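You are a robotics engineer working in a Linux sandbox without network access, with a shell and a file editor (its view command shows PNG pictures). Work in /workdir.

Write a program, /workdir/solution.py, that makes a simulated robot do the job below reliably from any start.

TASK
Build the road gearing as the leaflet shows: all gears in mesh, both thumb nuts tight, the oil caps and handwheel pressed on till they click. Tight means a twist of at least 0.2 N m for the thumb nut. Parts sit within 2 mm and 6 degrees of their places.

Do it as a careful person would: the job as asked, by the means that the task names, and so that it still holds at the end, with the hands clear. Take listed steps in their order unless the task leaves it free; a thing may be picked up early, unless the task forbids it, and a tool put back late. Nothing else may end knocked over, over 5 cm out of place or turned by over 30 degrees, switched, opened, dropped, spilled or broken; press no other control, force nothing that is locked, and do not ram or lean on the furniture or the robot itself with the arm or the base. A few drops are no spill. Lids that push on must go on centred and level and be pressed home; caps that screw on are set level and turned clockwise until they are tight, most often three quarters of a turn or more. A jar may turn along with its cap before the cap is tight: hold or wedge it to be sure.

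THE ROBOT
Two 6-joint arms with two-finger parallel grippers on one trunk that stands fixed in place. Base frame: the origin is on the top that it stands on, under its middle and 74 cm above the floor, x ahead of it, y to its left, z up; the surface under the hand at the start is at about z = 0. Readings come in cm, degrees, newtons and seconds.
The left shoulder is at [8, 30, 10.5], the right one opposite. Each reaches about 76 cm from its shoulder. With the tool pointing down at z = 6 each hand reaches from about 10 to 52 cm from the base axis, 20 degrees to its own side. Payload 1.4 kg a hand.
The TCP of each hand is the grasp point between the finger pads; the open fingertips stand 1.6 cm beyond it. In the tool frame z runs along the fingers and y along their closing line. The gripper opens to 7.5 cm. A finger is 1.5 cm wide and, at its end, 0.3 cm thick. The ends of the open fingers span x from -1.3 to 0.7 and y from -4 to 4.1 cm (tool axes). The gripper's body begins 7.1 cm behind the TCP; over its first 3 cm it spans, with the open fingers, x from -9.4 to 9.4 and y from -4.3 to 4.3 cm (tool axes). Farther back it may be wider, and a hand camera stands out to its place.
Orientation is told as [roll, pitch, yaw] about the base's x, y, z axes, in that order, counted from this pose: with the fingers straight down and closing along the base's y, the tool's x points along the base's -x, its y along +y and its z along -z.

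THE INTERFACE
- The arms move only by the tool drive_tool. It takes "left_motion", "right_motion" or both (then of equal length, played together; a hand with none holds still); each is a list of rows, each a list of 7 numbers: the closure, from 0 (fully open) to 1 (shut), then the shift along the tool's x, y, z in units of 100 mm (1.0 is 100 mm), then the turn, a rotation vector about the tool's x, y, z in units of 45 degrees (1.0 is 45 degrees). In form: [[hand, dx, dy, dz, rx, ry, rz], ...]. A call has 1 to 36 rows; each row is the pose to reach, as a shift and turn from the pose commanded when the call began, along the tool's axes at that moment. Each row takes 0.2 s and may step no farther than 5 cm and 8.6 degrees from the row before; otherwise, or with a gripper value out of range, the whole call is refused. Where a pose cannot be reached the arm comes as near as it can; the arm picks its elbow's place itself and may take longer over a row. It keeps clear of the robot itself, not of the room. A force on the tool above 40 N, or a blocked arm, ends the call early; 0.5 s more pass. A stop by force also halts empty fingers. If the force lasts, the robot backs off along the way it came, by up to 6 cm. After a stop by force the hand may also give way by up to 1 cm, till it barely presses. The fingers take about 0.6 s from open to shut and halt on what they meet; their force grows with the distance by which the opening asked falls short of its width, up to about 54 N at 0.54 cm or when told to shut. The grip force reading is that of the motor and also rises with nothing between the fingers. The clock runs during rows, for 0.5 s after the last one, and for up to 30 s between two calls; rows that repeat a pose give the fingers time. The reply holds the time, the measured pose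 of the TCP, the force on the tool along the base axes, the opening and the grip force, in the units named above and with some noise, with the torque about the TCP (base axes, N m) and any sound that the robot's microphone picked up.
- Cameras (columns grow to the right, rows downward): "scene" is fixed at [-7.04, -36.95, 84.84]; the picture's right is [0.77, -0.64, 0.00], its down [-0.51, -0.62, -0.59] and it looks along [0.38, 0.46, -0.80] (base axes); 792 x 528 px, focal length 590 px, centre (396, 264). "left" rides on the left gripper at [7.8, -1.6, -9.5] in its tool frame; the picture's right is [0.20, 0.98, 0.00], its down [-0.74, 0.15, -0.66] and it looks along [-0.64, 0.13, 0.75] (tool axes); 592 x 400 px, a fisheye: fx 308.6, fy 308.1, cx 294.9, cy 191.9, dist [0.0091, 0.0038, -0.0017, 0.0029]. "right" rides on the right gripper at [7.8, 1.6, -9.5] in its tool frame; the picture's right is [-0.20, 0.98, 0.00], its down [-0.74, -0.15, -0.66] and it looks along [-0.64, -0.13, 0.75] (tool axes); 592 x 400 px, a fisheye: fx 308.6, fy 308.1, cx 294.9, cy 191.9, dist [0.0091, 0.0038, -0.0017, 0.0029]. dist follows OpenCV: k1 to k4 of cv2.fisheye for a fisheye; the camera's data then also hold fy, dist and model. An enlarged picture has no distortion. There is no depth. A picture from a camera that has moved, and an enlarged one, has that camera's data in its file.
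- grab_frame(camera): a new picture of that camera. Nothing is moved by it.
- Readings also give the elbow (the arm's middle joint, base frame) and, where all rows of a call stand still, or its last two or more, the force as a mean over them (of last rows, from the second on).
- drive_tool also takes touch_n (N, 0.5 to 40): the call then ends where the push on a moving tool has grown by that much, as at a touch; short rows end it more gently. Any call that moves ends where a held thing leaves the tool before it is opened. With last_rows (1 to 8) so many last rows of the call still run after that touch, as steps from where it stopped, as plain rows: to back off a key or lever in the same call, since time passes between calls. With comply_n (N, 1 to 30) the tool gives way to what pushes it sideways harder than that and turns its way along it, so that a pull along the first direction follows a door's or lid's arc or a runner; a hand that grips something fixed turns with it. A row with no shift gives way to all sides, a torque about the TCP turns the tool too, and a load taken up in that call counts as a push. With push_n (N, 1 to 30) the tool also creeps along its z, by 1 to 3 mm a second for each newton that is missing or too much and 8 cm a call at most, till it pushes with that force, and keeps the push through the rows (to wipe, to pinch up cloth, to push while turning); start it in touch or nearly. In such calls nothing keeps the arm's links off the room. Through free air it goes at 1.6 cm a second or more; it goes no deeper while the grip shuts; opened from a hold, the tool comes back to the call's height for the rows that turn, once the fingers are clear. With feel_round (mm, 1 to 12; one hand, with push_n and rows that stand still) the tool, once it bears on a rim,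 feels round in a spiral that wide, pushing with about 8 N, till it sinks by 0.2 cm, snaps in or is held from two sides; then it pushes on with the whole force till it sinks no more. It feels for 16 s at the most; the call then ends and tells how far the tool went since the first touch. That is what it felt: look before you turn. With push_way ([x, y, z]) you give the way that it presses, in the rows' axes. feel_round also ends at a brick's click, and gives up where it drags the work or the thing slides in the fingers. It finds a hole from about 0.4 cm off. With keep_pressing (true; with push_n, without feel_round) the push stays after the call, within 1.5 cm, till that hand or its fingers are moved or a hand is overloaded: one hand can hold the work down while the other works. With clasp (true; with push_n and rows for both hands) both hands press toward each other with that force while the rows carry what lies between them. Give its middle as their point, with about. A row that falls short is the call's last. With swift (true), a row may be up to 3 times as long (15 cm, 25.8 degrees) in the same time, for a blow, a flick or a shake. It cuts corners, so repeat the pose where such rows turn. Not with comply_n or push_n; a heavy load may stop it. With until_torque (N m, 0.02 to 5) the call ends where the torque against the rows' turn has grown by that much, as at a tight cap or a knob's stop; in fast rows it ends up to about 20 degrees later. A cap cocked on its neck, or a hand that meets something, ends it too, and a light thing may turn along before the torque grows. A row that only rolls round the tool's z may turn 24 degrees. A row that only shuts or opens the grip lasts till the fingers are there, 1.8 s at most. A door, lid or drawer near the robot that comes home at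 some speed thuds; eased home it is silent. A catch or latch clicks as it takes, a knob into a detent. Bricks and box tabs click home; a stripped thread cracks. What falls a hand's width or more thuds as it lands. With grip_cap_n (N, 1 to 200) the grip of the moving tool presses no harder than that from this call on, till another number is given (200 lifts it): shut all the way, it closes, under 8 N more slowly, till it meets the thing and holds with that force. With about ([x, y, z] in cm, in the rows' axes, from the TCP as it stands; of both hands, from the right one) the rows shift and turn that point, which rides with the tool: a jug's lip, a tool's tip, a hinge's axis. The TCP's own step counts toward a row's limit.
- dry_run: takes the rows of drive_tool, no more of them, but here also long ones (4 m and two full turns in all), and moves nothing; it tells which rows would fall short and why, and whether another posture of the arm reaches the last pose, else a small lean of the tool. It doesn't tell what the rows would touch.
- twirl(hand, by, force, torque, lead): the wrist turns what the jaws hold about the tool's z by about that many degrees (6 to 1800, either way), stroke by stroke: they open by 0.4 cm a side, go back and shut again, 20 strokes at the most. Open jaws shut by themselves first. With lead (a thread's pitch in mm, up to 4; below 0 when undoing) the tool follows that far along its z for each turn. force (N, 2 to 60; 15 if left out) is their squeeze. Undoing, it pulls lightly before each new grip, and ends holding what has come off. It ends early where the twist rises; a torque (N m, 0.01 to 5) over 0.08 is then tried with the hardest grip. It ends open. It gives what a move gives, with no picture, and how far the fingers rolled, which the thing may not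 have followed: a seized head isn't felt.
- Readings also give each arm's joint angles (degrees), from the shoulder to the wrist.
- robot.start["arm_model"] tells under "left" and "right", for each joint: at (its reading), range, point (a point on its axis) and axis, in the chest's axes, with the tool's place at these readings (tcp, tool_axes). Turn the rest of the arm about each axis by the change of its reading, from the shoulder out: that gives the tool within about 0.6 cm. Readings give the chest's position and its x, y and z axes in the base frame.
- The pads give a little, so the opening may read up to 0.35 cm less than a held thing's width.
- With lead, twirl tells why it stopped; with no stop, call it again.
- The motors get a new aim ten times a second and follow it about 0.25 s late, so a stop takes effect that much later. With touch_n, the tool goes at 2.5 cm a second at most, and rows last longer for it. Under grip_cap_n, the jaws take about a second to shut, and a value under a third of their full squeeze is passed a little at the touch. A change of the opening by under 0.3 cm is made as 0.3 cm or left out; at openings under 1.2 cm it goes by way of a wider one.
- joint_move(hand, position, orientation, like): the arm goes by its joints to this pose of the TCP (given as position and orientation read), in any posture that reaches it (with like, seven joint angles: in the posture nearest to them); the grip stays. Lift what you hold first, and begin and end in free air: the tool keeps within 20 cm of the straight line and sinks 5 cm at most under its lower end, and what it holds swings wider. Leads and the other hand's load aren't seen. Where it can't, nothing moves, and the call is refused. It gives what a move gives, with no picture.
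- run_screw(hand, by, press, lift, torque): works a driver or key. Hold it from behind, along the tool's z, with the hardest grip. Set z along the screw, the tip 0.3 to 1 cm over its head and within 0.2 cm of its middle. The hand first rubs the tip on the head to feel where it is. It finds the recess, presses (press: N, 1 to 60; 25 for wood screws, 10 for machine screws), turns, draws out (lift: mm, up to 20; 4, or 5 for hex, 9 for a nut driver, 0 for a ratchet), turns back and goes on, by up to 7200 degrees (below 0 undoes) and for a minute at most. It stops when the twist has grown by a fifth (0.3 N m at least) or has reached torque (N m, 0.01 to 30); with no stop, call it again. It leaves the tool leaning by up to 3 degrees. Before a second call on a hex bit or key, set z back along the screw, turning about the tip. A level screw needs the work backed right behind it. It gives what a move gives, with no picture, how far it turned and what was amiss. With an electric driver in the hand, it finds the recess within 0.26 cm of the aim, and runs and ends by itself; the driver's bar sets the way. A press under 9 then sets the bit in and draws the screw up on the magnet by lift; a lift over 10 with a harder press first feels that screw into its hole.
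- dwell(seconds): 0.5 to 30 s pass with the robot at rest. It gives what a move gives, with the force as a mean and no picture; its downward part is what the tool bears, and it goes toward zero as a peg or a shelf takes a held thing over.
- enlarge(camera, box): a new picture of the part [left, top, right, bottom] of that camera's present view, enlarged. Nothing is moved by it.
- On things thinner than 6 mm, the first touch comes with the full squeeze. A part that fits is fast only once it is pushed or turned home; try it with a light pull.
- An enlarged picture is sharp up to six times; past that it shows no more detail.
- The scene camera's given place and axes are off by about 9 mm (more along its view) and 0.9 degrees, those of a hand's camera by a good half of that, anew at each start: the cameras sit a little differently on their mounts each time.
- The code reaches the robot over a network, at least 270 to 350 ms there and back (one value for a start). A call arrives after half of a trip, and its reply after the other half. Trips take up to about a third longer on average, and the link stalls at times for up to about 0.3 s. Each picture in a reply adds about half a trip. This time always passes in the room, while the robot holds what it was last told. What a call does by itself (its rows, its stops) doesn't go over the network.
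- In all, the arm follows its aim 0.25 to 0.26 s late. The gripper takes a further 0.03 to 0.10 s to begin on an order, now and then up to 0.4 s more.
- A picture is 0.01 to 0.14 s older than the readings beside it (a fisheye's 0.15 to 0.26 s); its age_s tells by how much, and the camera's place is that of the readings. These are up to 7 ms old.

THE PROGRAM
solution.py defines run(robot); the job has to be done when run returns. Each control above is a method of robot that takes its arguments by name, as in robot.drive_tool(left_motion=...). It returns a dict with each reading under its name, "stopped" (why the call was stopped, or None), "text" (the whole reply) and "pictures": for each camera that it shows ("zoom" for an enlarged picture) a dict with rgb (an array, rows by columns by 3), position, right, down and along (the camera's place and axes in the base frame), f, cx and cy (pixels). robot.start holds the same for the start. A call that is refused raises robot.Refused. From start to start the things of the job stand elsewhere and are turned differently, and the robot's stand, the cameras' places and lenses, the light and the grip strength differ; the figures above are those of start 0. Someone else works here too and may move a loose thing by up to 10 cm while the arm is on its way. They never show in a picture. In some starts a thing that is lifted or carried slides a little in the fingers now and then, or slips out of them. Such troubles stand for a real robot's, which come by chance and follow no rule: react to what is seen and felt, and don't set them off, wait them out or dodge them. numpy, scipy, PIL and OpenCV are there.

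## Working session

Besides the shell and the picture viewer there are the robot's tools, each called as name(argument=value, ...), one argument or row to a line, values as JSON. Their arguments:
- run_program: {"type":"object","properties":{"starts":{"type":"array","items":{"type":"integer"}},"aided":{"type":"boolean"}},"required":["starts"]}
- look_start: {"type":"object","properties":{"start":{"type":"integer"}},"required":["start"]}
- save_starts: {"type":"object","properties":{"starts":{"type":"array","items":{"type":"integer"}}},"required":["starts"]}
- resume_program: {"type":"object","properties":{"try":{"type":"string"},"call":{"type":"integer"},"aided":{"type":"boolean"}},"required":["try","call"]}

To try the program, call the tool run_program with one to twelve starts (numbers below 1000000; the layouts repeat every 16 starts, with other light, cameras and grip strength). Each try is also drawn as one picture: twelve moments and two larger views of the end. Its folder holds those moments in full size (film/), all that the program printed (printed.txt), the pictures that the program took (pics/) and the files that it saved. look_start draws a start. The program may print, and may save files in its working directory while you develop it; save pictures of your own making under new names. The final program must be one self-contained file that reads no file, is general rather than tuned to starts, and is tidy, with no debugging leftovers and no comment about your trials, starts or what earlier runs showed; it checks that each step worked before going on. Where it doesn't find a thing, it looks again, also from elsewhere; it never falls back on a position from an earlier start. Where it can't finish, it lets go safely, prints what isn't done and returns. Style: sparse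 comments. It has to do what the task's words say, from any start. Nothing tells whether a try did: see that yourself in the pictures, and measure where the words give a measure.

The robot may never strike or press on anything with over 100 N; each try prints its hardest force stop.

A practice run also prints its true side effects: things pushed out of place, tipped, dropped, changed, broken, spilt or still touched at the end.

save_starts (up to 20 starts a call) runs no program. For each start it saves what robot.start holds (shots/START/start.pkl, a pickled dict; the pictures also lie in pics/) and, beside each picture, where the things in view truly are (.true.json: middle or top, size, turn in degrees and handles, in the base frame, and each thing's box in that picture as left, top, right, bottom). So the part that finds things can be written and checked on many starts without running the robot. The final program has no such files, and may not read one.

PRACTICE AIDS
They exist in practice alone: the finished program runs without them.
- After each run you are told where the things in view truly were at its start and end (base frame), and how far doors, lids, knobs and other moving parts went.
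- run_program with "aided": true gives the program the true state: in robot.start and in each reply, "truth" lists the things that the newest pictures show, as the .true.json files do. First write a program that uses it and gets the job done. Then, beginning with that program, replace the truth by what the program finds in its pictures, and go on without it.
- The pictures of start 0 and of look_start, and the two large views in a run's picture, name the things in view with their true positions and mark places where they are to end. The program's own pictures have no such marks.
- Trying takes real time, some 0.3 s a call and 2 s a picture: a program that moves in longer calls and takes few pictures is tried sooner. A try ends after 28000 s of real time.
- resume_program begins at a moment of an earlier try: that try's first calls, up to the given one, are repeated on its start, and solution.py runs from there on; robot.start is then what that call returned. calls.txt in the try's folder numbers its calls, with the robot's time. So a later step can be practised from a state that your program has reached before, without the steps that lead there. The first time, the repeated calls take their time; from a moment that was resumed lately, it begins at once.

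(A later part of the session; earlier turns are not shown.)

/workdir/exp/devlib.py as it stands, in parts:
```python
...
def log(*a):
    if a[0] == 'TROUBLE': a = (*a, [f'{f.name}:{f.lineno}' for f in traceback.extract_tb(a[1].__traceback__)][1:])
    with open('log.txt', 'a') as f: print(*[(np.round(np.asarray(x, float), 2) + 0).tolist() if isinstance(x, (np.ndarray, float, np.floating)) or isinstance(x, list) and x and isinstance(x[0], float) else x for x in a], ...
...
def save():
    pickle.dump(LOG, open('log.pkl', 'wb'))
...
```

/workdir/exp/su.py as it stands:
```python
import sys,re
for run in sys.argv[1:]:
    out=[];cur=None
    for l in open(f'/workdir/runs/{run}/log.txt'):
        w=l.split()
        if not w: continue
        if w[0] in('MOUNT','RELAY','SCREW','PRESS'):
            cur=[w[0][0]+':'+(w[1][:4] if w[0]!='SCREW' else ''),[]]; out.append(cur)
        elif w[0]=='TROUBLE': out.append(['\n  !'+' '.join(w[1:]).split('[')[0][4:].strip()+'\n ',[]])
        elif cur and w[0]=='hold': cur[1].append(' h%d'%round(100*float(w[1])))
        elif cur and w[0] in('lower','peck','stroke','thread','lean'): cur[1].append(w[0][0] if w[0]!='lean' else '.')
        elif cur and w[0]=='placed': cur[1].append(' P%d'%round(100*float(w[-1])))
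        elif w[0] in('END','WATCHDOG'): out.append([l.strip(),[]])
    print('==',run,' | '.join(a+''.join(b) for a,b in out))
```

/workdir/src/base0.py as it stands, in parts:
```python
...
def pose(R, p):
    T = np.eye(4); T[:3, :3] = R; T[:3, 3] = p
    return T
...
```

run_program(
  starts=[210,212,213,216,217,220,221,222],
)

```text
start 210: the program ran to its end; ended at 1921 s after 906 calls; force stops 0; side effects: none; picture: runs/028_start210/film.png
truly, at the start (base frame, cm): stub axle middle [34.5, -11.8, 3.7], turned -90.0 degrees; stub axle middle [34.5, -16.0, 3.7], turned -90.0 degrees; stub axle middle [34.5, -20.2, 3.7], turned -90.0 degrees; pinion shaft middle [24.5, -27.8, 4.1], turned -153.0 degrees; short spacer middle [43.7, 9.4, 0.5], turned -33.0 degrees; tall spacer middle [44.9, 21.2, 1.0], turned 1.0 degrees; double gear middle [20.4, 38.0, 1.6], turned 101.0 degrees; double gear middle [30.7, 48.0, 1.6], turned 86.0 degrees; final drive gear middle [33.0, 32.1, 1.1], turned -102.0 degrees; bearing bridge middle [36.5, 9.4, 1.9], turned -90.0 degrees; pillar middle [28.5, -12.5, 4.6], turned -90.0 degrees; pillar middle [28.5, -19.5, 4.6], turned -90.0 degrees; thumb nut middle [13.1, 7.4, 0.7], turned -59.0 degrees; thumb nut middle [4.4, 8.0, 0.7], turned 102.0 degrees; oil cap middle [34.4, -28.8, 0.9], turned 65.0 degrees; oil cap middle [49.6, -14.2, 0.9], turned 4.0 degrees
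truly, at the end (base frame, cm): pinion shaft middle [25.5, 17.7, 6.2], turned -44.0 degrees; double gear middle [25.5, 12.6, 5.2], turned -6.0 degrees; double gear middle [25.5, 7.4, 6.2], turned 41.0 degrees; final drive gear middle [25.5, 2.4, 6.7], turned 124.0 degrees; bearing bridge middle [25.5, 9.4, 8.5], turned -90.0 degrees; pillar middle [25.6, 22.0, 5.2], turned -31.0 degrees; pillar middle [25.5, -3.2, 5.2], turned -15.0 degrees; thumb nut middle [25.5, 22.0, 9.3], turned -174.0 degrees; thumb nut middle [25.5, -3.2, 9.3], turned 149.0 degrees; oil cap middle [25.5, 7.5, 9.7], turned -56.0 degrees; oil cap middle [25.5, 12.6, 9.7], turned -42.0 degrees; oil cap middle [25.5, 2.3, 9.7], turned -179.0 degrees; handwheel middle [25.5, 17.7, 10.1], turned 28.0 degrees; flywheel middle [26.5, 63.6, 6.1], turned 90.0 degrees; spoke middle [22.6, -60.0, 1.8], turned -90.0 degrees; end cap middle [39.5, 64.8, 4.4], turned 90.0 degrees

start 212: the program ran to its end; ended at 2156 s after 1011 calls; force stops 0; side effects: none; picture: runs/028_start212/film.png
truly, at the start (base frame, cm): stub axle middle [34.5, -21.8, 3.7], turned -90.0 degrees; stub axle middle [34.5, -26.0, 3.7], turned -90.0 degrees; stub axle middle [34.5, -30.2, 3.7], turned -90.0 degrees; pinion shaft middle [48.5, -37.0, 4.1], turned 177.0 degrees; short spacer middle [42.1, 11.5, 0.5], turned 158.0 degrees; tall spacer middle [23.6, -18.5, 1.0], turned -4.0 degrees; double gear middle [11.8, 16.5, 1.6], turned 51.0 degrees; double gear middle [33.7, 22.7, 1.6], turned 109.0 degrees; final drive gear middle [44.4, 19.5, 1.1], turned -100.0 degrees; bearing bridge middle [36.5, -0.6, 1.9], turned -90.0 degrees; pillar middle [28.5, -22.5, 4.6], turned -90.0 degrees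; pillar middle [28.5, -29.5, 4.6], turned -90.0 degrees; thumb nut middle [13.2, -1.5, 0.7], turned -68.0 degrees; thumb nut middle [15.1, -22.1, 0.7], turned -16.0 degrees; oil cap middle [34.0, -17.1, 0.9], turned 3.0 degrees; oil cap middle [13.3, -29.6, 0.9], turned -10.0 degrees
truly, at the end (base frame, cm): pinion shaft middle [25.5, 7.7, 6.2], turned -141.0 degrees; double gear middle [25.4, -2.6, 6.2], turned -67.0 degrees; double gear middle [25.4, 2.6, 5.2], turned 97.0 degrees; final drive gear middle [25.5, -7.7, 6.7], turned -125.0 degrees; bearing bridge middle [25.5, -0.6, 8.5], turned -90.0 degrees; pillar middle [25.5, -13.2, 5.2], turned 60.0 degrees; pillar middle [25.5, 12.0, 5.2], turned 61.0 degrees; thumb nut middle [25.5, 12.0, 9.3], turned 130.0 degrees; thumb nut middle [25.5, -13.2, 9.3], turned -36.0 degrees; oil cap middle [25.5, 2.6, 9.7], turned -12.0 degrees; oil cap middle [25.5, -7.7, 9.7], turned 11.0 degrees; oil cap middle [25.5, -2.5, 9.7], turned 105.0 degrees; handwheel middle [25.5, 7.7, 10.1], turned 43.0 degrees; flywheel middle [26.5, 53.6, 6.1], turned 90.0 degrees; spoke middle [22.6, -70.0, 1.8], turned -90.0 degrees; spoke middle [19.0, -70.0, 1.8], turned -90.0 degrees

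start 213: the program ran to its end; ended at 1890 s after 907 calls; force stops 0; side effects: none; picture: runs/028_start213/film.png
truly, at the start (base frame, cm): stub axle middle [34.5, -16.8, 3.7], turned -90.0 degrees; stub axle middle [34.5, -21.0, 3.7], turned -90.0 degrees; stub axle middle [34.5, -25.2, 3.7], turned -90.0 degrees; pinion shaft middle [22.7, -32.9, 4.1], turned 169.0 degrees; short spacer middle [44.9, -8.4, 0.5], turned 18.0 degrees; tall spacer middle [21.9, 25.6, 1.0], turned 52.0 degrees; double gear middle [30.5, 29.3, 1.6], turned 104.0 degrees; double gear middle [43.9, 14.5, 1.6], turned -77.0 degrees; final drive gear middle [46.3, 31.9, 1.1], turned 24.0 degrees; bearing bridge middle [36.5, 4.4, 1.9], turned -90.0 degrees; pillar middle [28.5, -17.5, 4.6], turned -90.0 degrees; pillar middle [28.5, -24.5, 4.6], turned -90.0 degrees; thumb nut middle [43.4, -39.2, 0.7], turned 67.0 degrees; thumb nut middle [5.3, -10.5, 0.7], turned 90.0 degrees; oil cap middle [18.4, 11.1, 0.9], turned -3.0 degrees; oil cap middle [15.8, -13.0, 0.9], turned 92.0 degrees
truly, at the end (base frame, cm): double gear middle [25.5, 2.4, 6.2], turned 107.0 degrees; double gear middle [25.5, 7.5, 5.2], turned -99.0 degrees; final drive gear middle [25.5, -2.7, 6.7], turned -45.0 degrees; bearing bridge middle [25.5, 4.4, 8.5], turned -90.0 degrees; pillar middle [25.5, -8.2, 5.2], turned 61.0 degrees; thumb nut middle [25.5, -8.2, 9.3], turned -82.0 degrees; thumb nut middle [25.5, 17.0, 9.3], turned -155.0 degrees; oil cap middle [25.5, 2.5, 9.7], turned 54.0 degrees; oil cap middle [25.5, -2.7, 9.7], turned 11.0 degrees; oil cap middle [25.5, 7.6, 9.7], turned -47.0 degrees; handwheel middle [25.5, 12.7, 10.1], turned 48.0 degrees; spoke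 middle [22.6, -65.0, 1.8], turned -90.0 degrees; spoke middle [19.0, -65.0, 1.8], turned -90.0 degrees; spoke middle [15.4, -65.0, 1.8], turned -90.0 degrees; spoke middle [11.8, -65.0, 1.8], turned -90.0 degrees; spoke middle [8.2, -65.0, 1.8], turned -90.0 degrees

start 216: the program ran to its end; ended at 1839 s after 891 calls; force stops 0; side effects: none; picture: runs/028_start216/film.png
truly, at the start (base frame, cm): stub axle middle [34.5, -11.8, 3.7], turned -90.0 degrees; stub axle middle [34.5, -16.0, 3.7], turned -90.0 degrees; stub axle middle [34.5, -20.2, 3.7], turned -90.0 degrees; pinion shaft middle [9.0, 3.7, 4.1], turned 133.0 degrees; short spacer middle [52.0, -14.7, 0.5], turned 30.0 degrees; tall spacer middle [26.9, 35.5, 1.0], turned 177.0 degrees; double gear middle [7.8, 13.9, 1.6], turned 30.0 degrees; double gear middle [40.3, 44.6, 1.6], turned 87.0 degrees; final drive gear middle [38.8, 29.5, 1.1], turned 163.0 degrees; bearing bridge middle [36.5, 9.4, 1.9], turned -90.0 degrees; pillar middle [28.5, -12.5, 4.6], turned -90.0 degrees; pillar middle [28.5, -19.5, 4.6], turned -90.0 degrees; thumb nut middle [27.2, 30.3, 0.7], turned -69.0 degrees; thumb nut middle [47.6, -26.4, 0.7], turned 16.0 degrees; oil cap middle [33.4, -8.7, 0.9], turned -126.0 degrees; oil cap middle [43.1, -28.3, 0.9], turned -74.0 degrees
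truly, at the end (base frame, cm): stub axle middle [25.5, 2.3, 5.3], turned 81.0 degrees; stub axle middle [25.5, 7.5, 5.3], turned -55.0 degrees; stub axle middle [25.5, 12.6, 5.3], turned 53.0 degrees; pinion shaft middle [25.5, 17.7, 6.2], turned -40.0 degrees; double gear middle [25.5, 12.6, 5.2], turned -71.0 degrees; double gear middle [25.6, 7.5, 6.2], turned 5.0 degrees; final drive gear middle [25.5, 2.4, 6.7], turned 23.0 degrees; bearing bridge middle [25.5, 9.4, 8.5], turned -90.0 degrees; pillar middle [25.6, 22.0, 5.2], turned -30.0 degrees; pillar middle [25.5, -3.2, 5.2], turned 64.0 degrees; thumb nut middle [25.5, 22.0, 9.3], turned -10.0 degrees; thumb nut middle [47.6, -26.4, 0.7], turned 16.0 degrees; oil cap middle [33.4, -8.7, 0.9], turned -126.0 degrees; oil cap middle [43.1, -28.3, 0.9], turned -74.0 degrees; oil cap middle [17.6, -18.8, 0.9], turned -99.0 degrees; handwheel middle [40.2, -15.4, 2.9], turned -88.0 degrees
Stopped, as the thumb nut slipped out of the fingers. Not done: thumb nut, handwheel, oil cap, oil cap, oil cap

start 217: the program ran to its end; ended at 1879 s after 918 calls; force stops 0; side effects: none; picture: runs/028_start217/film.png
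truly, at the start (base frame, cm): stub axle middle [34.5, -21.8, 3.7], turned -90.0 degrees; stub axle middle [34.5, -26.0, 3.7], turned -90.0 degrees; stub axle middle [34.5, -30.2, 3.7], turned -90.0 degrees; pinion shaft middle [29.8, -42.8, 4.1], turned 137.0 degrees; short spacer middle [45.6, 24.8, 0.5], turned -69.0 degrees; tall spacer middle [45.9, 1.4, 1.0], turned -157.0 degrees; double gear middle [14.3, 20.7, 1.6], turned 107.0 degrees; double gear middle [23.4, 35.3, 1.6], turned -6.0 degrees; final drive gear middle [37.6, 21.6, 1.1], turned -118.0 degrees; bearing bridge middle [36.5, -0.6, 1.9], turned -90.0 degrees; pillar middle [28.5, -22.5, 4.6], turned -90.0 degrees; pillar middle [28.5, -29.5, 4.6], turned -90.0 degrees; thumb nut middle [44.8, -4.1, 0.7], turned -60.0 degrees; thumb nut middle [14.3, -4.1, 0.7], turned -71.0 degrees; oil cap middle [41.2, -10.7, 0.9], turned -170.0 degrees; oil cap middle [18.7, -12.5, 0.9], turned -4.0 degrees
truly, at the end (base frame, cm): double gear middle [25.5, -2.6, 6.2], turned 158.0 degrees; final drive gear middle [25.5, -7.7, 6.7], turned 152.0 degrees; bearing bridge middle [25.5, -0.6, 8.5], turned -90.0 degrees; pillar middle [25.5, -13.2, 5.2], turned 61.0 degrees; pillar middle [25.5, 12.0, 5.2], turned 60.0 degrees; thumb nut middle [25.5, -13.2, 9.3], turned -176.0 degrees; thumb nut middle [25.5, 12.0, 9.3], turned -7.0 degrees; oil cap middle [25.5, -2.6, 9.7], turned -36.0 degrees; oil cap middle [25.5, -7.7, 9.7], turned 11.0 degrees; handwheel middle [25.5, 7.7, 10.1], turned 32.0 degrees; flywheel middle [26.5, 53.6, 6.1], turned 90.0 degrees; end cap middle [39.5, 54.8, 4.4], turned 90.0 degrees; spoke middle [22.6, -70.0, 1.8], turned -90.0 degrees; spoke middle [19.0, -70.0, 1.8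], turned -90.0 degrees; spoke middle [15.4, -70.0, 1.8], turned -90.0 degrees; small crankshaft middle [38.0, 75.7, 3.4], turned 180.0 degrees

start 220: the program ran to its end; ended at 2908 s after 1322 calls; force stops 5, the hardest at 68 N; side effects: none; picture: runs/028_start220/film.png
truly, at the start (base frame, cm): stub axle middle [34.5, -11.8, 3.7], turned -90.0 degrees; stub axle middle [34.5, -16.0, 3.7], turned -90.0 degrees; stub axle middle [34.5, -20.2, 3.7], turned -90.0 degrees; pinion shaft middle [34.3, -28.8, 4.1], turned 60.0 degrees; short spacer middle [31.7, 28.8, 0.5], turned 62.0 degrees; tall spacer middle [35.4, 38.6, 1.0], turned 11.0 degrees; double gear middle [20.1, 34.1, 1.6], turned -162.0 degrees; double gear middle [7.4, 13.8, 1.6], turned -140.0 degrees; final drive gear middle [41.7, 27.9, 1.1], turned 126.0 degrees; bearing bridge middle [41.0, 5.3, 0.7], turned 91.0 degrees; pillar middle [28.5, -12.5, 4.6], turned -90.0 degrees; pillar middle [28.5, -19.5, 4.6], turned -90.0 degrees; thumb nut middle [53.8, -16.2, 0.7], turned -89.0 degrees; thumb nut middle [10.4, -6.3, 0.7], turned -70.0 degrees; oil cap middle [40.5, -25.4, 0.9], turned 39.0 degrees; oil cap middle [49.8, -16.7, 0.9], turned -100.0 degrees
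truly, at the end (base frame, cm): stub axle middle [25.5, 2.3, 5.3], turned 45.0 degrees; pinion shaft middle [25.5, 17.7, 6.2], turned 148.0 degrees; double gear middle [25.4, 12.6, 5.2], turned 78.0 degrees; double gear middle [25.5, 7.4, 6.2], turned 98.0 degrees; final drive gear middle [25.4, 2.3, 6.7], turned 110.0 degrees; bearing bridge middle [25.5, 9.4, 8.5], turned -90.0 degrees; pillar middle [25.5, 22.0, 5.2], turned -31.0 degrees; thumb nut middle [25.5, -3.2, 9.3], turned 72.0 degrees; thumb nut middle [25.5, 22.0, 9.3], turned 17.0 degrees; oil cap middle [25.5, 12.6, 9.7], turned -33.0 degrees; oil cap middle [49.8, -16.7, 0.9], turned -100.0 degrees; oil cap middle [25.5, 7.4, 9.7], turned -11.0 degrees; handwheel middle [25.4, 17.7, 10.2], turned 160.0 degrees; flywheel middle [26.5, 63.6, 6.1], turned 180.0 degrees; end cap middle [39.5, 64.8, 4.4], turned 90.0 degrees; spoke middle [22.6, -60.0, 1.8], turned -90.0 degrees
Stopped, as the oil cap is not to be found. Not done: oil cap

start 221: the program ran to its end; ended at 1430 s after 764 calls; force stops 0; side effects: none; picture: runs/028_start221/film.png
truly, at the start (base frame, cm): stub axle middle [34.5, -11.8, 3.7], turned -90.0 degrees; stub axle middle [34.5, -16.0, 3.7], turned -90.0 degrees; stub axle middle [34.5, -20.2, 3.7], turned -90.0 degrees; pinion shaft middle [30.1, -29.7, 4.1], turned -37.0 degrees; short spacer middle [41.3, 10.0, 0.5], turned 51.0 degrees; tall spacer middle [25.9, 32.3, 1.0], turned -5.0 degrees; double gear middle [23.7, 45.5, 1.6], turned -13.0 degrees; double gear middle [32.8, 35.1, 1.6], turned 170.0 degrees; final drive gear middle [43.9, 20.0, 1.1], turned -17.0 degrees; bearing bridge middle [36.5, 9.4, 1.9], turned -90.0 degrees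; pillar middle [28.5, -12.5, 4.6], turned -90.0 degrees; pillar middle [28.5, -19.5, 4.6], turned -90.0 degrees; thumb nut middle [46.5, 5.1, 0.7], turned 152.0 degrees; thumb nut middle [17.0, -16.0, 0.7], turned 1.0 degrees; oil cap middle [18.3, -20.1, 0.8], turned 12.0 degrees; oil cap middle [16.1, -22.0, 0.9], turned -77.0 degrees
truly, at the end (base frame, cm): stub axle middle [25.5, 7.4, 5.3], turned -30.0 degrees; stub axle middle [34.5, -16.0, 3.7], turned -84.0 degrees; stub axle middle [25.5, 12.5, 5.3], turned 165.0 degrees; pinion shaft middle [25.5, 17.7, 6.2], turned -45.0 degrees; short spacer middle [41.3, 10.0, 0.5], turned 51.0 degrees; tall spacer middle [25.9, 32.3, 1.0], turned -5.0 degrees; double gear middle [23.7, 45.5, 1.6], turned -13.0 degrees; double gear middle [32.8, 35.1, 1.6], turned 170.0 degrees; final drive gear middle [43.9, 20.0, 1.1], turned -17.0 degrees; bearing bridge middle [36.5, 9.4, 1.9], turned -90.0 degrees; pillar middle [28.5, -12.5, 4.6], turned -90.0 degrees; pillar middle [28.5, -19.5, 4.6], turned -90.0 degrees; thumb nut middle [46.5, 5.1, 0.7], turned 152.0 degrees; thumb nut middle [17.0, -16.0, 0.7], turned 1.0 degrees; oil cap middle [18.3, -20.1, 0.8], turned 12.0 degrees; oil cap middle [43.4, -5.6, 0.9], turned -178.0 degrees
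Stopped, as the stub axle is not where it was. Not done: stub axle, short spacer, tall spacer, double gear, double gear, final drive gear, pillar, pillar, bearing bridge, thumb nut, thumb nut, handwheel, oil cap, oil cap, oil cap

start 222: the program ran to its end; ended at 2253 s after 1095 calls; force stops 0; side effects: none; picture: runs/028_start222/film.png
truly, at the start (base frame, cm): stub axle middle [34.5, -21.8, 3.7], turned -90.0 degrees; stub axle middle [34.5, -26.0, 3.7], turned -90.0 degrees; stub axle middle [34.5, -30.2, 3.7], turned -90.0 degrees; pinion shaft middle [11.9, -3.2, 1.3], turned 76.0 degrees; short spacer middle [28.9, -18.7, 0.5], turned -123.0 degrees; tall spacer middle [43.4, -16.2, 1.0], turned -41.0 degrees; double gear middle [24.0, 25.0, 1.6], turned 39.0 degrees; double gear middle [14.5, 8.3, 1.6], turned 19.0 degrees; final drive gear middle [43.9, 9.6, 1.1], turned -92.0 degrees; bearing bridge middle [36.5, -0.6, 1.9], turned -90.0 degrees; pillar middle [28.5, -22.5, 4.6], turned -90.0 degrees; pillar middle [28.5, -29.5, 4.6], turned -90.0 degrees; thumb nut middle [43.7, 25.8, 0.7], turned 177.0 degrees; thumb nut middle [57.0, -24.7, 0.7], turned 164.0 degrees; oil cap middle [30.4, -37.6, 0.9], turned 157.0 degrees; oil cap middle [18.4, -32.3, 0.9], turned 13.0 degrees
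truly, at the end (base frame, cm): pinion shaft middle [25.5, 7.7, 6.2], turned 44.0 degrees; double gear middle [25.5, 2.6, 5.2], turned 32.0 degrees; double gear middle [25.4, -2.5, 6.2], turned -26.0 degrees; final drive gear middle [25.5, -7.7, 6.7], turned -92.0 degrees; bearing bridge middle [25.5, -0.6, 8.5], turned -90.0 degrees; pillar middle [25.5, -13.2, 5.2], turned -15.0 degrees; pillar middle [25.5, 12.0, 5.2], turned 60.0 degrees; thumb nut middle [25.5, 12.0, 9.3], turned -85.0 degrees; thumb nut middle [25.5, -13.2, 9.3], turned -67.0 degrees; oil cap middle [25.5, 2.5, 9.7], turned -75.0 degrees; oil cap middle [25.5, -2.6, 9.7], turned 104.0 degrees; oil cap middle [25.5, -7.7, 9.7], turned 12.0 degrees; handwheel middle [25.5, 7.7, 10.1], turned 57.0 degrees; flywheel middle [26.5, 53.6, 6.1], turned 90.0 degrees; end cap middle [39.5, 54.8, 4.4], turned 90.0 degrees; spoke middle [22.6, -70.0, 1.8], turned -90.0 degrees
```

```bash
cd /workdir; ./py exp/su.py 028_start{210,212,213,217,222} | cut -c1-900
```

```text
== 028_start210 M:pini h60l h61 P62 | M:stub h60l h62 P62 | M:stub h59l h59 P63 | M:stub | M:stub | M:stub h60l h59 P59 | 
  !short spacer is not where it was
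  | M:shor h62l P57 | M:tall h64l P61 | M:doub h64l P66 | M:doub h65l P64 | M:fina h55l P54 | M:pill h61l P61 | M:pill h62l P67 | M:bear h50llll P48 P41 | M:thum h58lt P62 | S:ssssssss P67 | M:thum h64lt P62 | S:sssssssssssssss P68 | M:hand | M:hand h58l h58 P60 | P:hand... P56 | 
  !oil cap is not where it was
  | M:oil h66pl h67 P66 | P:oil... P63 | M:oil h68pl h69 P68 | P:oil..... P64 | M:oil | 
  !right arm was stopped: out of reach
  | M:oil h68pl h69 P70 | P:oil... P68 | END ALL DONE t 1920.6 calls 906
== 028_start212 M:pini | 
  !pinion shaft slipped out of the fingers
  | M:pini h60l h61 P62 | M:stub h55l h57 P64 | M:stub h61l h58 P65 | M:stub h59l h57 P64 | M:shor h63ll P56 | M:tall h70l P64 | M:doub h61l P67 | M:doub | 
  !double gear slipped out of the fingers
  | M:doub h60l P65 | M:fina h56l P59 | M:pill h63l P64 | M:pill h58l P65 | M:bear h49lllllllll h50l P47 | M:thum h65lt P63 | S:sssssssss P63 | M:thum | 
  !thumb nut is not where it was
  | M:thum h61lt h54lt P60 | S:sssssssss P65 | M:hand h57l h57 P61 | P:hand......... P57 | P:hand..... P58 | R:oil h62ll | M:oil h70pl h71 P68 | P:oil.... P66 | R:oil h30ll | M:oil h70pl h71 P67 | P:oil.... P64 | R:oil h55ll | M:oil h70pl h70 P66 | P:oil.... P68 | END ALL DONE t 2155.5 calls 1011
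== 028_start213 M:pini | M:pini h62l h64 P64 | M:stub h61l h60 P66 | M:stub | M:stub h60l h56 P66 | M:stub h63l h50 P61 | M:shor h60l P62 | M:tall h65ll P63 | M:doub h61l P67 | M:doub h59l P64 | M:fina h56l P54 | M:pill h64l P65 | M:pill h60l P67 | M:bear h48l P48 | M:thum h66lt h66lt h68lt h66lt P66 | S:sssssssss P66 | M:thum | M:thum h58lt P64 | S:ssssssss P65 | M:hand h58ll h60 P62 | P:hand.... P57 | M:oil h69pl h70 P69 | P:oil.... P67 | M:oil h70pl h71 P67 | P:oil.... P65 | R:oil h61l | 
  !oil cap is not where it was
  | M:oil h68pl h69 P67 | P:oil...... P67 | END ALL DONE t 1889.8 calls 907
== 028_start217 M:pini h58l h60 P60 | M:stub h57l h55 P56 | M:stub h57l h58 P66 | M:stub h56l h49 P57 | M:shor h63l P59 | M:tall h65l P60 | M:doub h65l P66 | M:doub h62l P61 | M:fina h51ll P58 | M:pill h62l P62 | M:pill h57l P67 | 
  !bearing bridge is not where it was
  | M:bear h46llll P48 | M:thum h59lt P62 | S:sssssssss P63 | M:thum h59lt P61 | S:ssssssss P66 | M:hand h58l h59 P61 | P:hand.... P56 | M:oil h66pl h67 P69 | P:oil..... P64 | R:oil h57l | M:oil h69pl h68 P68 | P:oil.... P68 | R:oil h55ll | M:oil h68pl h67 P67 | P:oil..... P63 | END ALL DONE t 1878.4 calls 918
== 028_start222 R:pini h56l | 
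  !pinion shaft is not where it was
  | R:pini h63ll | M:pini h61l h64 P62 | M:stub h60l h60 P61 | M:stub h62l h62 P64 | M:stub h55l h59 P60 | 
  !short spacer is not where it was
  | M:shor | 
  !short spacer is not where it was
  | R:shor | R:shor | 
  !short spacer is not where it was
  | R:shor h65l | M:shor h61l P59 | M:tall h70l P63 | M:doub h59l P66 | M:doub h63l P65 | M:fina h52l P62 | M:pill h66l P65 | M:pill h59l P66 | M:bear h48l P48 | M:thum h57lt h63l h65l | 
  !left arm is at its limit
  | M:thum h58lt P63 | S:ssssssss P68 | M:thum h63lt P66 | S:sssssssss P65 | M:hand h57l h57 P60 | P:hand.... P58 | R:oil h60l | M:oil h68pl h67 P68 | P:oil..... P68 | R:oil h51ll | M:oil h71pl h70 P68 | P:oil.... P68 | R:oil h47ll | M:oil h70pl h70 P69 | P:oil.... P67 | END ALL DONE t 2252.6 calls 1095
```

```bash
cd /workdir; for s in 216 221; do echo == $s; grep -vE "^ +(bed|sight|guess|found|bridge)|sight$|hunt$" runs/028_start$s/log.txt | cut -c1-150 | tail -$([ $s = 216 ] && echo 34 || echo 50); done
```

```text
== 216
           ~~~~~~~~~~^^^^^^
  File "solution.py", line 2332, in fetch
    arm.lift(lift[2])
    ~~~~~~~~^^^^^^^^^
  File "solution.py", line 980, in lift
    self.trace(poses, 1.0, learn=0)
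    ~~~~~~~~~~^^^^^^^^^^^^^^^^^^^^^
  File "solution.py", line 969, in trace
    return self.follow(path, pace, **options)
           ~~~~~~~~~~~^^^^^^^^^^^^^^^^^^^^^^^
  File "solution.py", line 951, in follow
    stopped = self.play(np.vstack([self.read_joints(self.command), path[1:] + lead]), pace, **options)
  File "solution.py", line 946, in play
    return self.drive(poses + poses[-1:] * rest, **options)
           ~~~~~~~~~~^^^^^^^^^^^^^^^^^^^^^^^^^^^^^^^^^^^^^^
  File "solution.py", line 930, in drive
    raise Trouble(f'the {self.load.kind.name} slipped out of the fingers')
<run_path>.Trouble: the thumb nut slipped out of the fingers

The above exception was the direct cause of the following exception:

Traceback (most recent call last):
  File "solution.py", line 2776, in build
    self.complete(seat)
    ~~~~~~~~~~~~~^^^^^^
  File "solution.py", line 2853, in complete
    _complete(self, seat)
    ~~~~~~~~~^^^^^^^^^^^^
  File "solution.py", line 2489, in complete
    raise Trouble(str(why)) from why
<run_path>.Trouble: the thumb nut slipped out of the fingers

CHECKPOINT end call 891 t 1838.6 real 1488
END NOT DONE t 1838.6 calls 891
== 221
TROUBLE the stub axle is not to be found  ['advance:2505']
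   #491 explore
EXAMINE stub axle [32.81, -22.58, 0.65] nothing 0.6
  aslant 0.04 0.13
   #507 look
  look [0.04] [0.51, 0.67, 0.02]
TROUBLE the stub axle is not where it was  ['advance:2510', 'inspect:2038', 'recheck:2018']
   #508 explore
EXAMINE stub axle [4.78, -25.82, 2.55] nothing 0.31
sweep [8.75, -35.5, 0.0] ['stub axle']
   #520 explore
sweep [33.25, -56.25, 0.0] ['stub axle']
   #521 explore
sweep [21.0, -24.25, 0.0] ['stub axle']
   #522 explore
EXAMINE stub axle [32.53, 37.49, 0.63] nothing -0.16
EXAMINE stub axle [-8.11, -23.14, 0.49] nothing 0.14
EXAMINE stub axle [28.74, 21.77, 7.01] nothing 0.37
  aslant 0.01 0.87
   #549 look
  look [0.02] [0.38, -0.51, -0.05]
TROUBLE the stub axle is not where it was  ['advance:2510', 'inspect:2038', 'recheck:2018']
FAILED Traceback (most recent call last):
  File "solution.py", line 2477, in complete
    self.advance(seat)
    ~~~~~~~~~~~~^^^^^^
  File "solution.py", line 2510, in advance
    self.inspect(unsure[0])
    ~~~~~~~~~~~~^^^^^^^^^^^
  File "solution.py", line 2038, in inspect
    view = self.recheck(arm, part, True)
  File "solution.py", line 2018, in recheck
    raise Trouble(f'the {kind.name} is not where it was')
<run_path>.Trouble: the stub axle is not where it was

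The above exception was the direct cause of the following exception:

Traceback (most recent call last):
  File "solution.py", line 2776, in build
    self.complete(seat)
    ~~~~~~~~~~~~~^^^^^^
  File "solution.py", line 2853, in complete
    _complete(self, seat)
    ~~~~~~~~~^^^^^^^^^^^^
  File "solution.py", line 2489, in complete
    raise Trouble(str(why)) from why
<run_path>.Trouble: the stub axle is not where it was

CHECKPOINT end call 764 t 1429.8 real 1113
END NOT DONE t 1429.8 calls 764
```

```bash
cd /workdir; cat > lt <<'EOF'
#!/bin/bash
# ./lt RUN FROM_CHECKPOINT NLINES [width] : condensed log without tracebacks
cd /workdir; awk -v k="CHECKPOINT $2 " 'index($0,k)==1{p=1} p' runs/$1/log.txt | awk '/^FAILED/{exit} 1' | grep -vE "^ +(bed|sight|guess|found|bridge|aslant)|(sight|hunt|explore)$" | sed -E "s/ +\['[a-z_]+:[0-9]+'.*//; s/stopped in row/row/; s/; the commanded pose.* \[/ [/" | cut -c1-${4:-130} | head -$3
EOF
chmod +x lt; ./lt 028_start216 13 36; echo; ./lt 028_start221 3 36
```

```text
CHECKPOINT 13 call 587 t 1196.3 real 932
EXAMINE thumb nut [0.0, 0.0, 9.2] nothing 0.16
EXAMINE thumb nut [0.0, -10.0, 9.2] nothing 0.18
EXAMINE thumb nut [0.0, 10.0, 9.2] found 0.89 [-0.06, 12.38, 9.27] tilt 0.98 False
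MOUNT thumb nut -12.66 left cost 0.89 from [-0.06, 12.38, 9.27] to [0.0, -12.66, 9.3] slant [11.02, 12.0] t 1264.6
   #263 look
  look [0.69] [0.08, 0.09, -0.12]
  descent [0.12, 0.0, -0.02] F [0.2, -0.1, 0.9]
  gap 2.67 of 2.72 force 28.8 [-0.2, 0.8, -0.3]
  stopped: row 7 (left hand): the held thing left the tool [1.4, 0.6, 0.2]
TROUBLE the thumb nut slipped out of the fingers
EXAMINE thumb nut [0.0, 12.34, 10.55] found 0.83 [0.03, 12.46, 9.25] tilt 1.05 False
MOUNT thumb nut -12.66 left cost 0.84 from [0.03, 12.46, 9.25] to [0.0, -12.66, 9.3] slant [12.64, 12.0] t 1321.2
   #271 look
  look [0.67] [-0.09, 0.0, -0.13]
  descent [-0.03, 0.04, -0.11] F [0.5, -0.5, 0.5]
  gap 2.69 of 2.72 force 28.8 [0.6, -1.0, 1.4]
  stopped: row 7 (left hand): the held thing left the tool [0.9, -1.4, 1.3]
TROUBLE the thumb nut slipped out of the fingers
EXAMINE thumb nut [-0.07, 12.45, 10.55] found 0.78 [-0.02, 12.49, 9.29] tilt 0.22 False
MOUNT thumb nut -12.66 left cost 0.65 from [-0.02, 12.49, 9.29] to [0.0, -12.66, 9.3] slant [12.14, 12.0] t 1372.5
   #279 look
  look [0.71] [0.0, 0.01, -0.16]
  descent [0.06, -0.05, -0.06] F [0.4, 0.1, -0.3]
  gap 2.69 of 2.72 force 27.7 [-0.3, 0.7, 0.3]
  stopped: row 7 (left hand): the held thing left the tool [1.6, -1.9, 1.0]
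TROUBLE the thumb nut slipped out of the fingers
EXAMINE thumb nut [0.52, 12.26, 10.55] found 0.91 [0.01, 12.5, 9.3] tilt 0.95 False
MOUNT thumb nut -12.66 left cost 0.72 from [0.01, 12.5, 9.3] to [0.0, -12.66, 9.3] slant [12.94, 12.0] t 1423.5
   #288 look
  look [0.69] [-0.04, -0.04, -0.22]
  descent [0.09, -0.05, -0.06] F [0.9, 0.6, 0.6]
  gap 2.67 of 2.72 force 28.2 [-0.4, -0.8, 0.3]
  stopped: row 7 (left hand): the held thing left the tool [0.4, 0.0, -0.2]
TROUBLE the thumb nut slipped out of the fingers
EXAMINE thumb nut [0.1, 12.38, 10.55] found 0.78 [0.01, 12.45, 9.27] tilt 0.31 False

CHECKPOINT 3 call 239 t 421.2 real 315
EXAMINE stub axle [25.43, -19.14, 0.49] nothing 0.61
EXAMINE stub axle [11.93, -23.59, 2.38] nothing 0.46
EXAMINE stub axle [0.0, -10.0, 3.17] nothing 0.25
EXAMINE stub axle [0.0, 0.0, 3.17] nothing 0.31
EXAMINE stub axle [0.0, 10.0, 4.97] nothing 0.25
sweep [6.0, -36.0, 0.0] ['stub axle']
sweep [1.75, -17.75, 0.0] ['stub axle']
EXAMINE stub axle [25.81, -33.35, 0.5] nothing 0.17
EXAMINE stub axle [25.08, -13.75, 0.5] nothing 0.63
sweep [-7.75, -46.5, 0.0] ['stub axle']
EXAMINE stub axle [-22.63, -52.01, 0.57] nothing 0.61
sweep [11.5, -11.75, 0.0] ['stub axle']
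EXAMINE stub axle [35.69, -27.35, 0.5] nothing 0.18
sweep [-21.75, 6.25, 0.0] ['stub axle']
sweep [20.5, -60.75, 0.0] ['stub axle']
sweep [-17.25, 13.0, 0.0] ['stub axle']
sweep [21.0, -22.25, 0.0] ['stub axle']
sweep [9.75, -1.25, 0.0] ['stub axle']
sweep [-14.25, 28.5, 0.0] ['stub axle']
sweep [11.75, 13.25, 0.0] ['stub axle']
sweep [-24.5, -45.75, 0.0] ['stub axle']
sweep [-23.5, 26.5, 0.0] ['stub axle']
sweep [33.25, 25.0, 0.0] ['stub axle']
TROUBLE the stub axle is not to be found
sweep [6.25, -35.75, 0.0] ['stub axle']
sweep [-7.75, -21.25, 0.0] ['stub axle']
EXAMINE stub axle [25.31, -27.1, 0.49] nothing 0.12
EXAMINE stub axle [24.45, -9.22, 0.49] nothing 0.47
EXAMINE stub axle [-21.97, -56.99, 0.49] nothing 0.02
   #288 look
  look [0.26] [0.59, 0.69, 0.04]
TROUBLE the stub axle is not where it was
sweep [8.0, -35.5, 0.0] ['stub axle']
sweep [11.5, -11.75, 0.0] ['stub axle']
sweep [32.75, -56.5, 0.0] ['stub axle']
```

```bash
cd /workdir; ./lt 028_start221 0 44 170 | grep -vE "^  (at|hold|lower|descent|gap|placed)|#.*(hold|placed)"; grep -E "^(block|PARTS|station|rest|sweep|calibrated)" runs/028_start221/log.txt | head -8 | cut -c1-700; echo; grep -E "^(block|PARTS|station|rest|sweep)" runs/028_start216/log.txt | head -22 | cut -c1-800
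```

```text
CHECKPOINT 0 call 128 t 237.5 real 195
PARTS [('stub axle', [9.0, -29.8, 3.6], ''), ('stub axle', [9.0, -25.6, 3.6], ''), ('stub axle', [9.0, -21.4, 3.6], ''), ('pillar', [3.0, -29.1, 4.6], ''), ('pillar', [3.
MOUNT pinion shaft 8.14 right cost 1.47 from [4.53, -39.25, 4.07] to [0.0, 8.14, 2.06] slant [23.63, 24.0] t 237.5
   #114 look
  look [0.6] [-0.24, 0.0, -0.18]
CHECKPOINT 1 call 158 t 285.2 real 228
MOUNT stub axle 3.04 right cost 0.66 from [8.99, -29.8, 3.65] to [0.0, 3.04, 2.0] slant [18.0, 18.0] t 285.2
   #122 look
  look [0.53] [-0.1, 0.04, -0.27]
CHECKPOINT 2 call 193 t 345.7 real 269
MOUNT stub axle -2.05 right cost 0.28 from [8.98, -25.6, 3.65] to [0.0, -2.05, 2.0] slant [12.0, 12.0] t 345.7
   #130 look
  look [0.6] [0.0, -0.13, -0.26]
  stopped: row 7 (right hand): the held thing left the tool [-1.9, -0.2, -0.4]
TROUBLE the stub axle slipped out of the fingers
MOUNT stub axle -2.05 right cost 0.28 from [8.98, -21.4, 3.65] to [0.0, -2.05, 2.0] slant [12.0, 12.0] t 376.2
   #131 look
  look [0.59] [0.08, 0.19, -0.29]
station [0.95, 0.7]
block 58.32 [7.43, -25.43] -0.02 0.56 shown 0.26
calibrated left 8 True [-0.18, -0.36, 0.02, 4.25, -0.98, 0.41] [-0.48, -0.05, -0.07] [1.6, 0.08, -0.55]
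calibrated right 7 True [0.07, 0.27, -0.26, 1.03, -2.9, -0.6] [-0.24, 0.33, 1.06] [-0.49, 0.27, -0.34]
block 98.35 [7.48, -25.6] 0.1 0.75 shown 0.92
rest 0.02 [30.76, -8.75] 0.0
sweep [-21.5, 1.5, 0.0] ['pinion shaft', 'thumb nut', 'oil cap']
sweep [-9.25, -25.75, 0.0] ['pinion shaft', 'thumb nut', 'oil cap']

station [0.99, 0.7]
block 190.06 [7.54, -25.39] 0.04 0.79 shown 1.0
rest 0.03 [30.72, -9.68] 0.0
sweep [-14.75, 34.25, 0.0] ['thumb nut']
sweep [-25.5, -26.75, 0.0] ['thumb nut']
sweep [-25.5, 33.75, 0.0] ['thumb nut']
sweep [-12.0, -47.25, 0.0] ['thumb nut']
sweep [11.25, 12.5, 0.0] ['thumb nut']
sweep [11.25, -12.0, 0.0] ['thumb nut']
sweep [32.75, 23.5, 0.0] ['thumb nut']
sweep [9.75, 2.75, 0.0] ['thumb nut']
sweep [22.25, -35.75, 0.0] ['thumb nut']
sweep [-26.75, -59.25, 0.0] ['thumb nut']
sweep [9.75, -5.25, 0.0] ['thumb nut']
sweep [11.0, -12.25, 0.0] ['thumb nut']
sweep [33.0, 23.25, 0.0] ['thumb nut']
sweep [10.5, 12.0, 0.0] ['thumb nut']
PARTS [('stub axle', [9.0, -29.6, 3.6], ''), ('stub axle', [9.0, -25.4, 3.6], ''), ('stub axle', [9.0, -21.2, 3.6], ''), ('pillar', [3.0, -28.9, 4.6], ''), ('pillar', [3.0, -21.9, 4.6], ''), ('bearing bridge', [11.0, -0.1, 1.6], 'lies'), ('pinion shaft', [-16.4, -5.8, 4.1], ''), ('double gear', [-17.7, 4.4, 1.5], ''), ('oil cap', [7.9, -18.1, 0.9], 'lies'), ('thumb nut', [1.7, 20.7, 0.7], ''), ('final drive gear', [13.3, 19.9, 1.1], ''), ('tall spacer', [1.4, 26.0, 1.0], ''), ('oil cap', [-7.9, -28.2, 0.9], 'lies'), ('handwheel', [14.7, -24.9, 2.9], ''), ('short spacer', [26.5, -24.1, 0.5], ''), ('double gear', [14.7, 34.9, 1.6], ''), ('oil cap', [17.6, -37.6, 0.9], 'lies'), ('short spacer', [33.1, -23.6, 1.0], 'lies'), ('short spacer', [29.9, -21.3, 1.0], 'lies')] missing ['thumb nut']
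```

```bash
cd /workdir; grep -E "^(rest|station)" runs/028_start*/log.txt | sed 's/runs.028_start//; s/.log.txt//' | paste - - ; cat src/57_chart.py; ./py - <<'EOF'
from dev import *
import glob
from PIL import Image
ims=[]
for s in (216,221,220,210):
    fs=sorted(glob.glob(f'/workdir/runs/028_start{s}/pics/*scene.png'))[:4]; print(fs)
    ims.append(np.array(Image.open(fs[1]).convert('RGB')))
Image.fromarray(np.vstack([np.hstack(ims[:2]),np.hstack(ims[2:])])).save('/workdir/v/a.png')
EOF
```

```text
210:station [0.99, 0.72]	210:rest 0.15 [10.8, 0.06] 0.0
212:station [0.97, 0.7]	212:rest 0.33 [-4.04, 21.2] 99.0
213:station [0.97, 0.63]	213:rest 0.61 [-1.09, 21.03] 117.0
216:station [0.99, 0.7]	216:rest 0.03 [30.72, -9.68] 0.0
217:station [0.88, 0.62]	217:rest 0.54 [10.5, 0.62] 0.0
220:station [0.99, 0.61]	220:rest 34.5 [10.91, 0.32] 0.0
221:station [0.95, 0.7]	221:rest 0.02 [30.76, -8.75] 0.0
222:station [0.97, 0.71]	222:rest 0.07 [32.86, -10.28] 147.0
# ---------------------------------------------------------------- charts of the table

def ramp(x, level, width):
    return np.clip((x - level) / width + 0.5, 0, 1)


def swell(mask, cells):
    size = 2 * int(round(abs(cells))) + 1
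    shape = cv2.getStructuringElement(cv2.MORPH_ELLIPSE, (size, size))
    return (cv2.dilate if cells > 0 else cv2.erode)(np.uint8(mask), shape) > 0


class Chart:
    """A picture laid out on the level plane through middle."""

    def __init__(self, view, middle, half, step):
        marks = np.arange(-int(half / step), int(half / step) + 1) * step
        self.view, self.middle, self.step, self.n = view, np.array(middle, float), step, len(marks)
        self.P = self.middle + np.stack([*np.meshgrid(marks, marks), np.zeros((self.n, self.n))], -1)
        uv, blur = view.project(self.P), 0.35 * step * view.scale(self.middle)
        self.seen = view.shows(uv) & (apply(inv(view.T), self.P)[..., 2] > 1)
        self.rgb = view.sample(uv, cv2.GaussianBlur(view.img, (0, 0), max(blur, 0.4)))
        self.shows = {}

    def sort_colours(self, plain):
        """Tells the materials by their colour against the table's, which most of the plain cells show."""
        c = np.log(self.rgb + 10) @ np.float32([[1 / 3, 1, 0], [1 / 3, -1, 1], [1 / 3, 0, -1]])
        plain = plain & self.seen if (plain & self.seen).sum() > 50 else np.ones_like(plain)
        base = usual = np.median(c[plain], 0)
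        for width in (0.25, 0.15):
            weight = np.float32(plain & (norm((c - base) * [0.5, 1.5, 1.5]) < width))[..., None]
            small = cv2.resize(np.dstack([c * weight, weight]), None, fx=0.25, fy=0.25, interpolation=cv2.INTER_AREA)
            sums = cv2.resize(cv2.GaussianBlur(small, (0, 0), 1.5 / self.step), (self.n, self.n))
            base = (sums[..., :3] + 0.01 * usual) / (sums[..., 3:] + 0.01)
        light, a, b = np.moveaxis(c - base, -1, 0)
        red, green = ramp(a - 0.6 * b, 0.28, 0.1), ramp(-a, 0.25, 0.06) * ramp(-b, -0.25, 0.1)
        self.shows = dict(red=red, green=green, yellow=ramp(b, 0.15, 0.08) * (1 - red), bright=ramp(light, 0.7, 0.15) * (1 - green),
                          gold=ramp(b + 0.25 * light, 0.3, 0.08) * ramp(light, -0.2, 0.2),
                          grey=ramp(-0.8 * a - 0.6 * b, 0.11, 0.05) * (1 - green),
                          wood=ramp(light, 0.15, 0.08) * ramp(-np.hypot(a, b), -0.13, 0.05),
                          bare=ramp(-np.hypot(a, b), -0.1, 0.05) * ramp(-np.abs(light + 0.05), -0.25, 0.15))

    def blobs(self, colours):
        """The points of each patch of a part's size that shows these colours."""
        odd = self.seen & (sum(self.shows[c] for c in colours) > 0.5)
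        count, labels = cv2.connectedComponents(np.uint8(swell(swell(odd, -1), 2)))
        return [X for X in (self.P[(labels == k) & odd] for k in range(1, count)) if 0.8 < len(X) * self.step ** 2 < 150]

    def behind(self, X):
        """The columns and rows of the cells that are in line with the points X."""
        eye = self.view.T[:3, 3]
        X = eye + (X - eye) * (self.middle[2] - eye[2]) / np.minimum(X[..., 2:] - eye[2], -2.0)
        return (X - self.P[0, 0])[..., :2] / self.step

    def stamp(self, solid, grow=0.0):
        """The cells that a solid hides."""
        mask = np.zeros((self.n, self.n), np.uint8)
        for X in solid.corners():
            cv2.fillConvexPoly(mask, cv2.convexHull(np.clip(4 * self.behind(X), -3e4, 3e4).round().astype(np.int32)), 1, shift=2)
        return swell(mask, grow / self.step)

    def scan(self, layers, turns):
        """Slides layers of (solid, evidence) over the chart in each of the turns. Gives the best area of evidence and its pose."""
        best = -np.inf, None
        for T in shifted(turns, self.middle * [1, 1, 0]):
            total = sum(cv2.filter2D(np.float32(evidence * self.seen), -1, np.float32(self.stamp(solid.at(T))), borderType=cv2.BORDER_CONSTANT)
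                        for solid, evidence in layers) * self.step ** 2
            if total.max() > best[0]:
                best = total.max(), shifted(T, self.P.reshape(-1, 3)[total.argmax()] - self.middle)
        return best


def yaws(step, last=180, first=0):
    return pose(spin(EZ, np.arange(first, last, step) * DEG))


['/workdir/runs/028_start216/pics/000_scene.png', '/workdir/runs/028_start216/pics/006_scene.png', '/workdir/runs/028_start216/pics/008_scene.png', '/workdir/runs/028_start216/pics/009_scene.png']
['/workdir/runs/028_start221/pics/000_scene.png', '/workdir/runs/028_start221/pics/007_scene.png', '/workdir/runs/028_start221/pics/009_scene.png', '/workdir/runs/028_start221/pics/010_scene.png']
['/workdir/runs/028_start220/pics/000_scene.png', '/workdir/runs/028_start220/pics/006_scene.png', '/workdir/runs/028_start220/pics/008_scene.png', '/workdir/runs/028_start220/pics/009_scene.png']
['/workdir/runs/028_start210/pics/000_scene.png', '/workdir/runs/028_start210/pics/006_scene.png', '/workdir/runs/028_start210/pics/008_scene.png', '/workdir/runs/028_start210/pics/009_scene.png']
```

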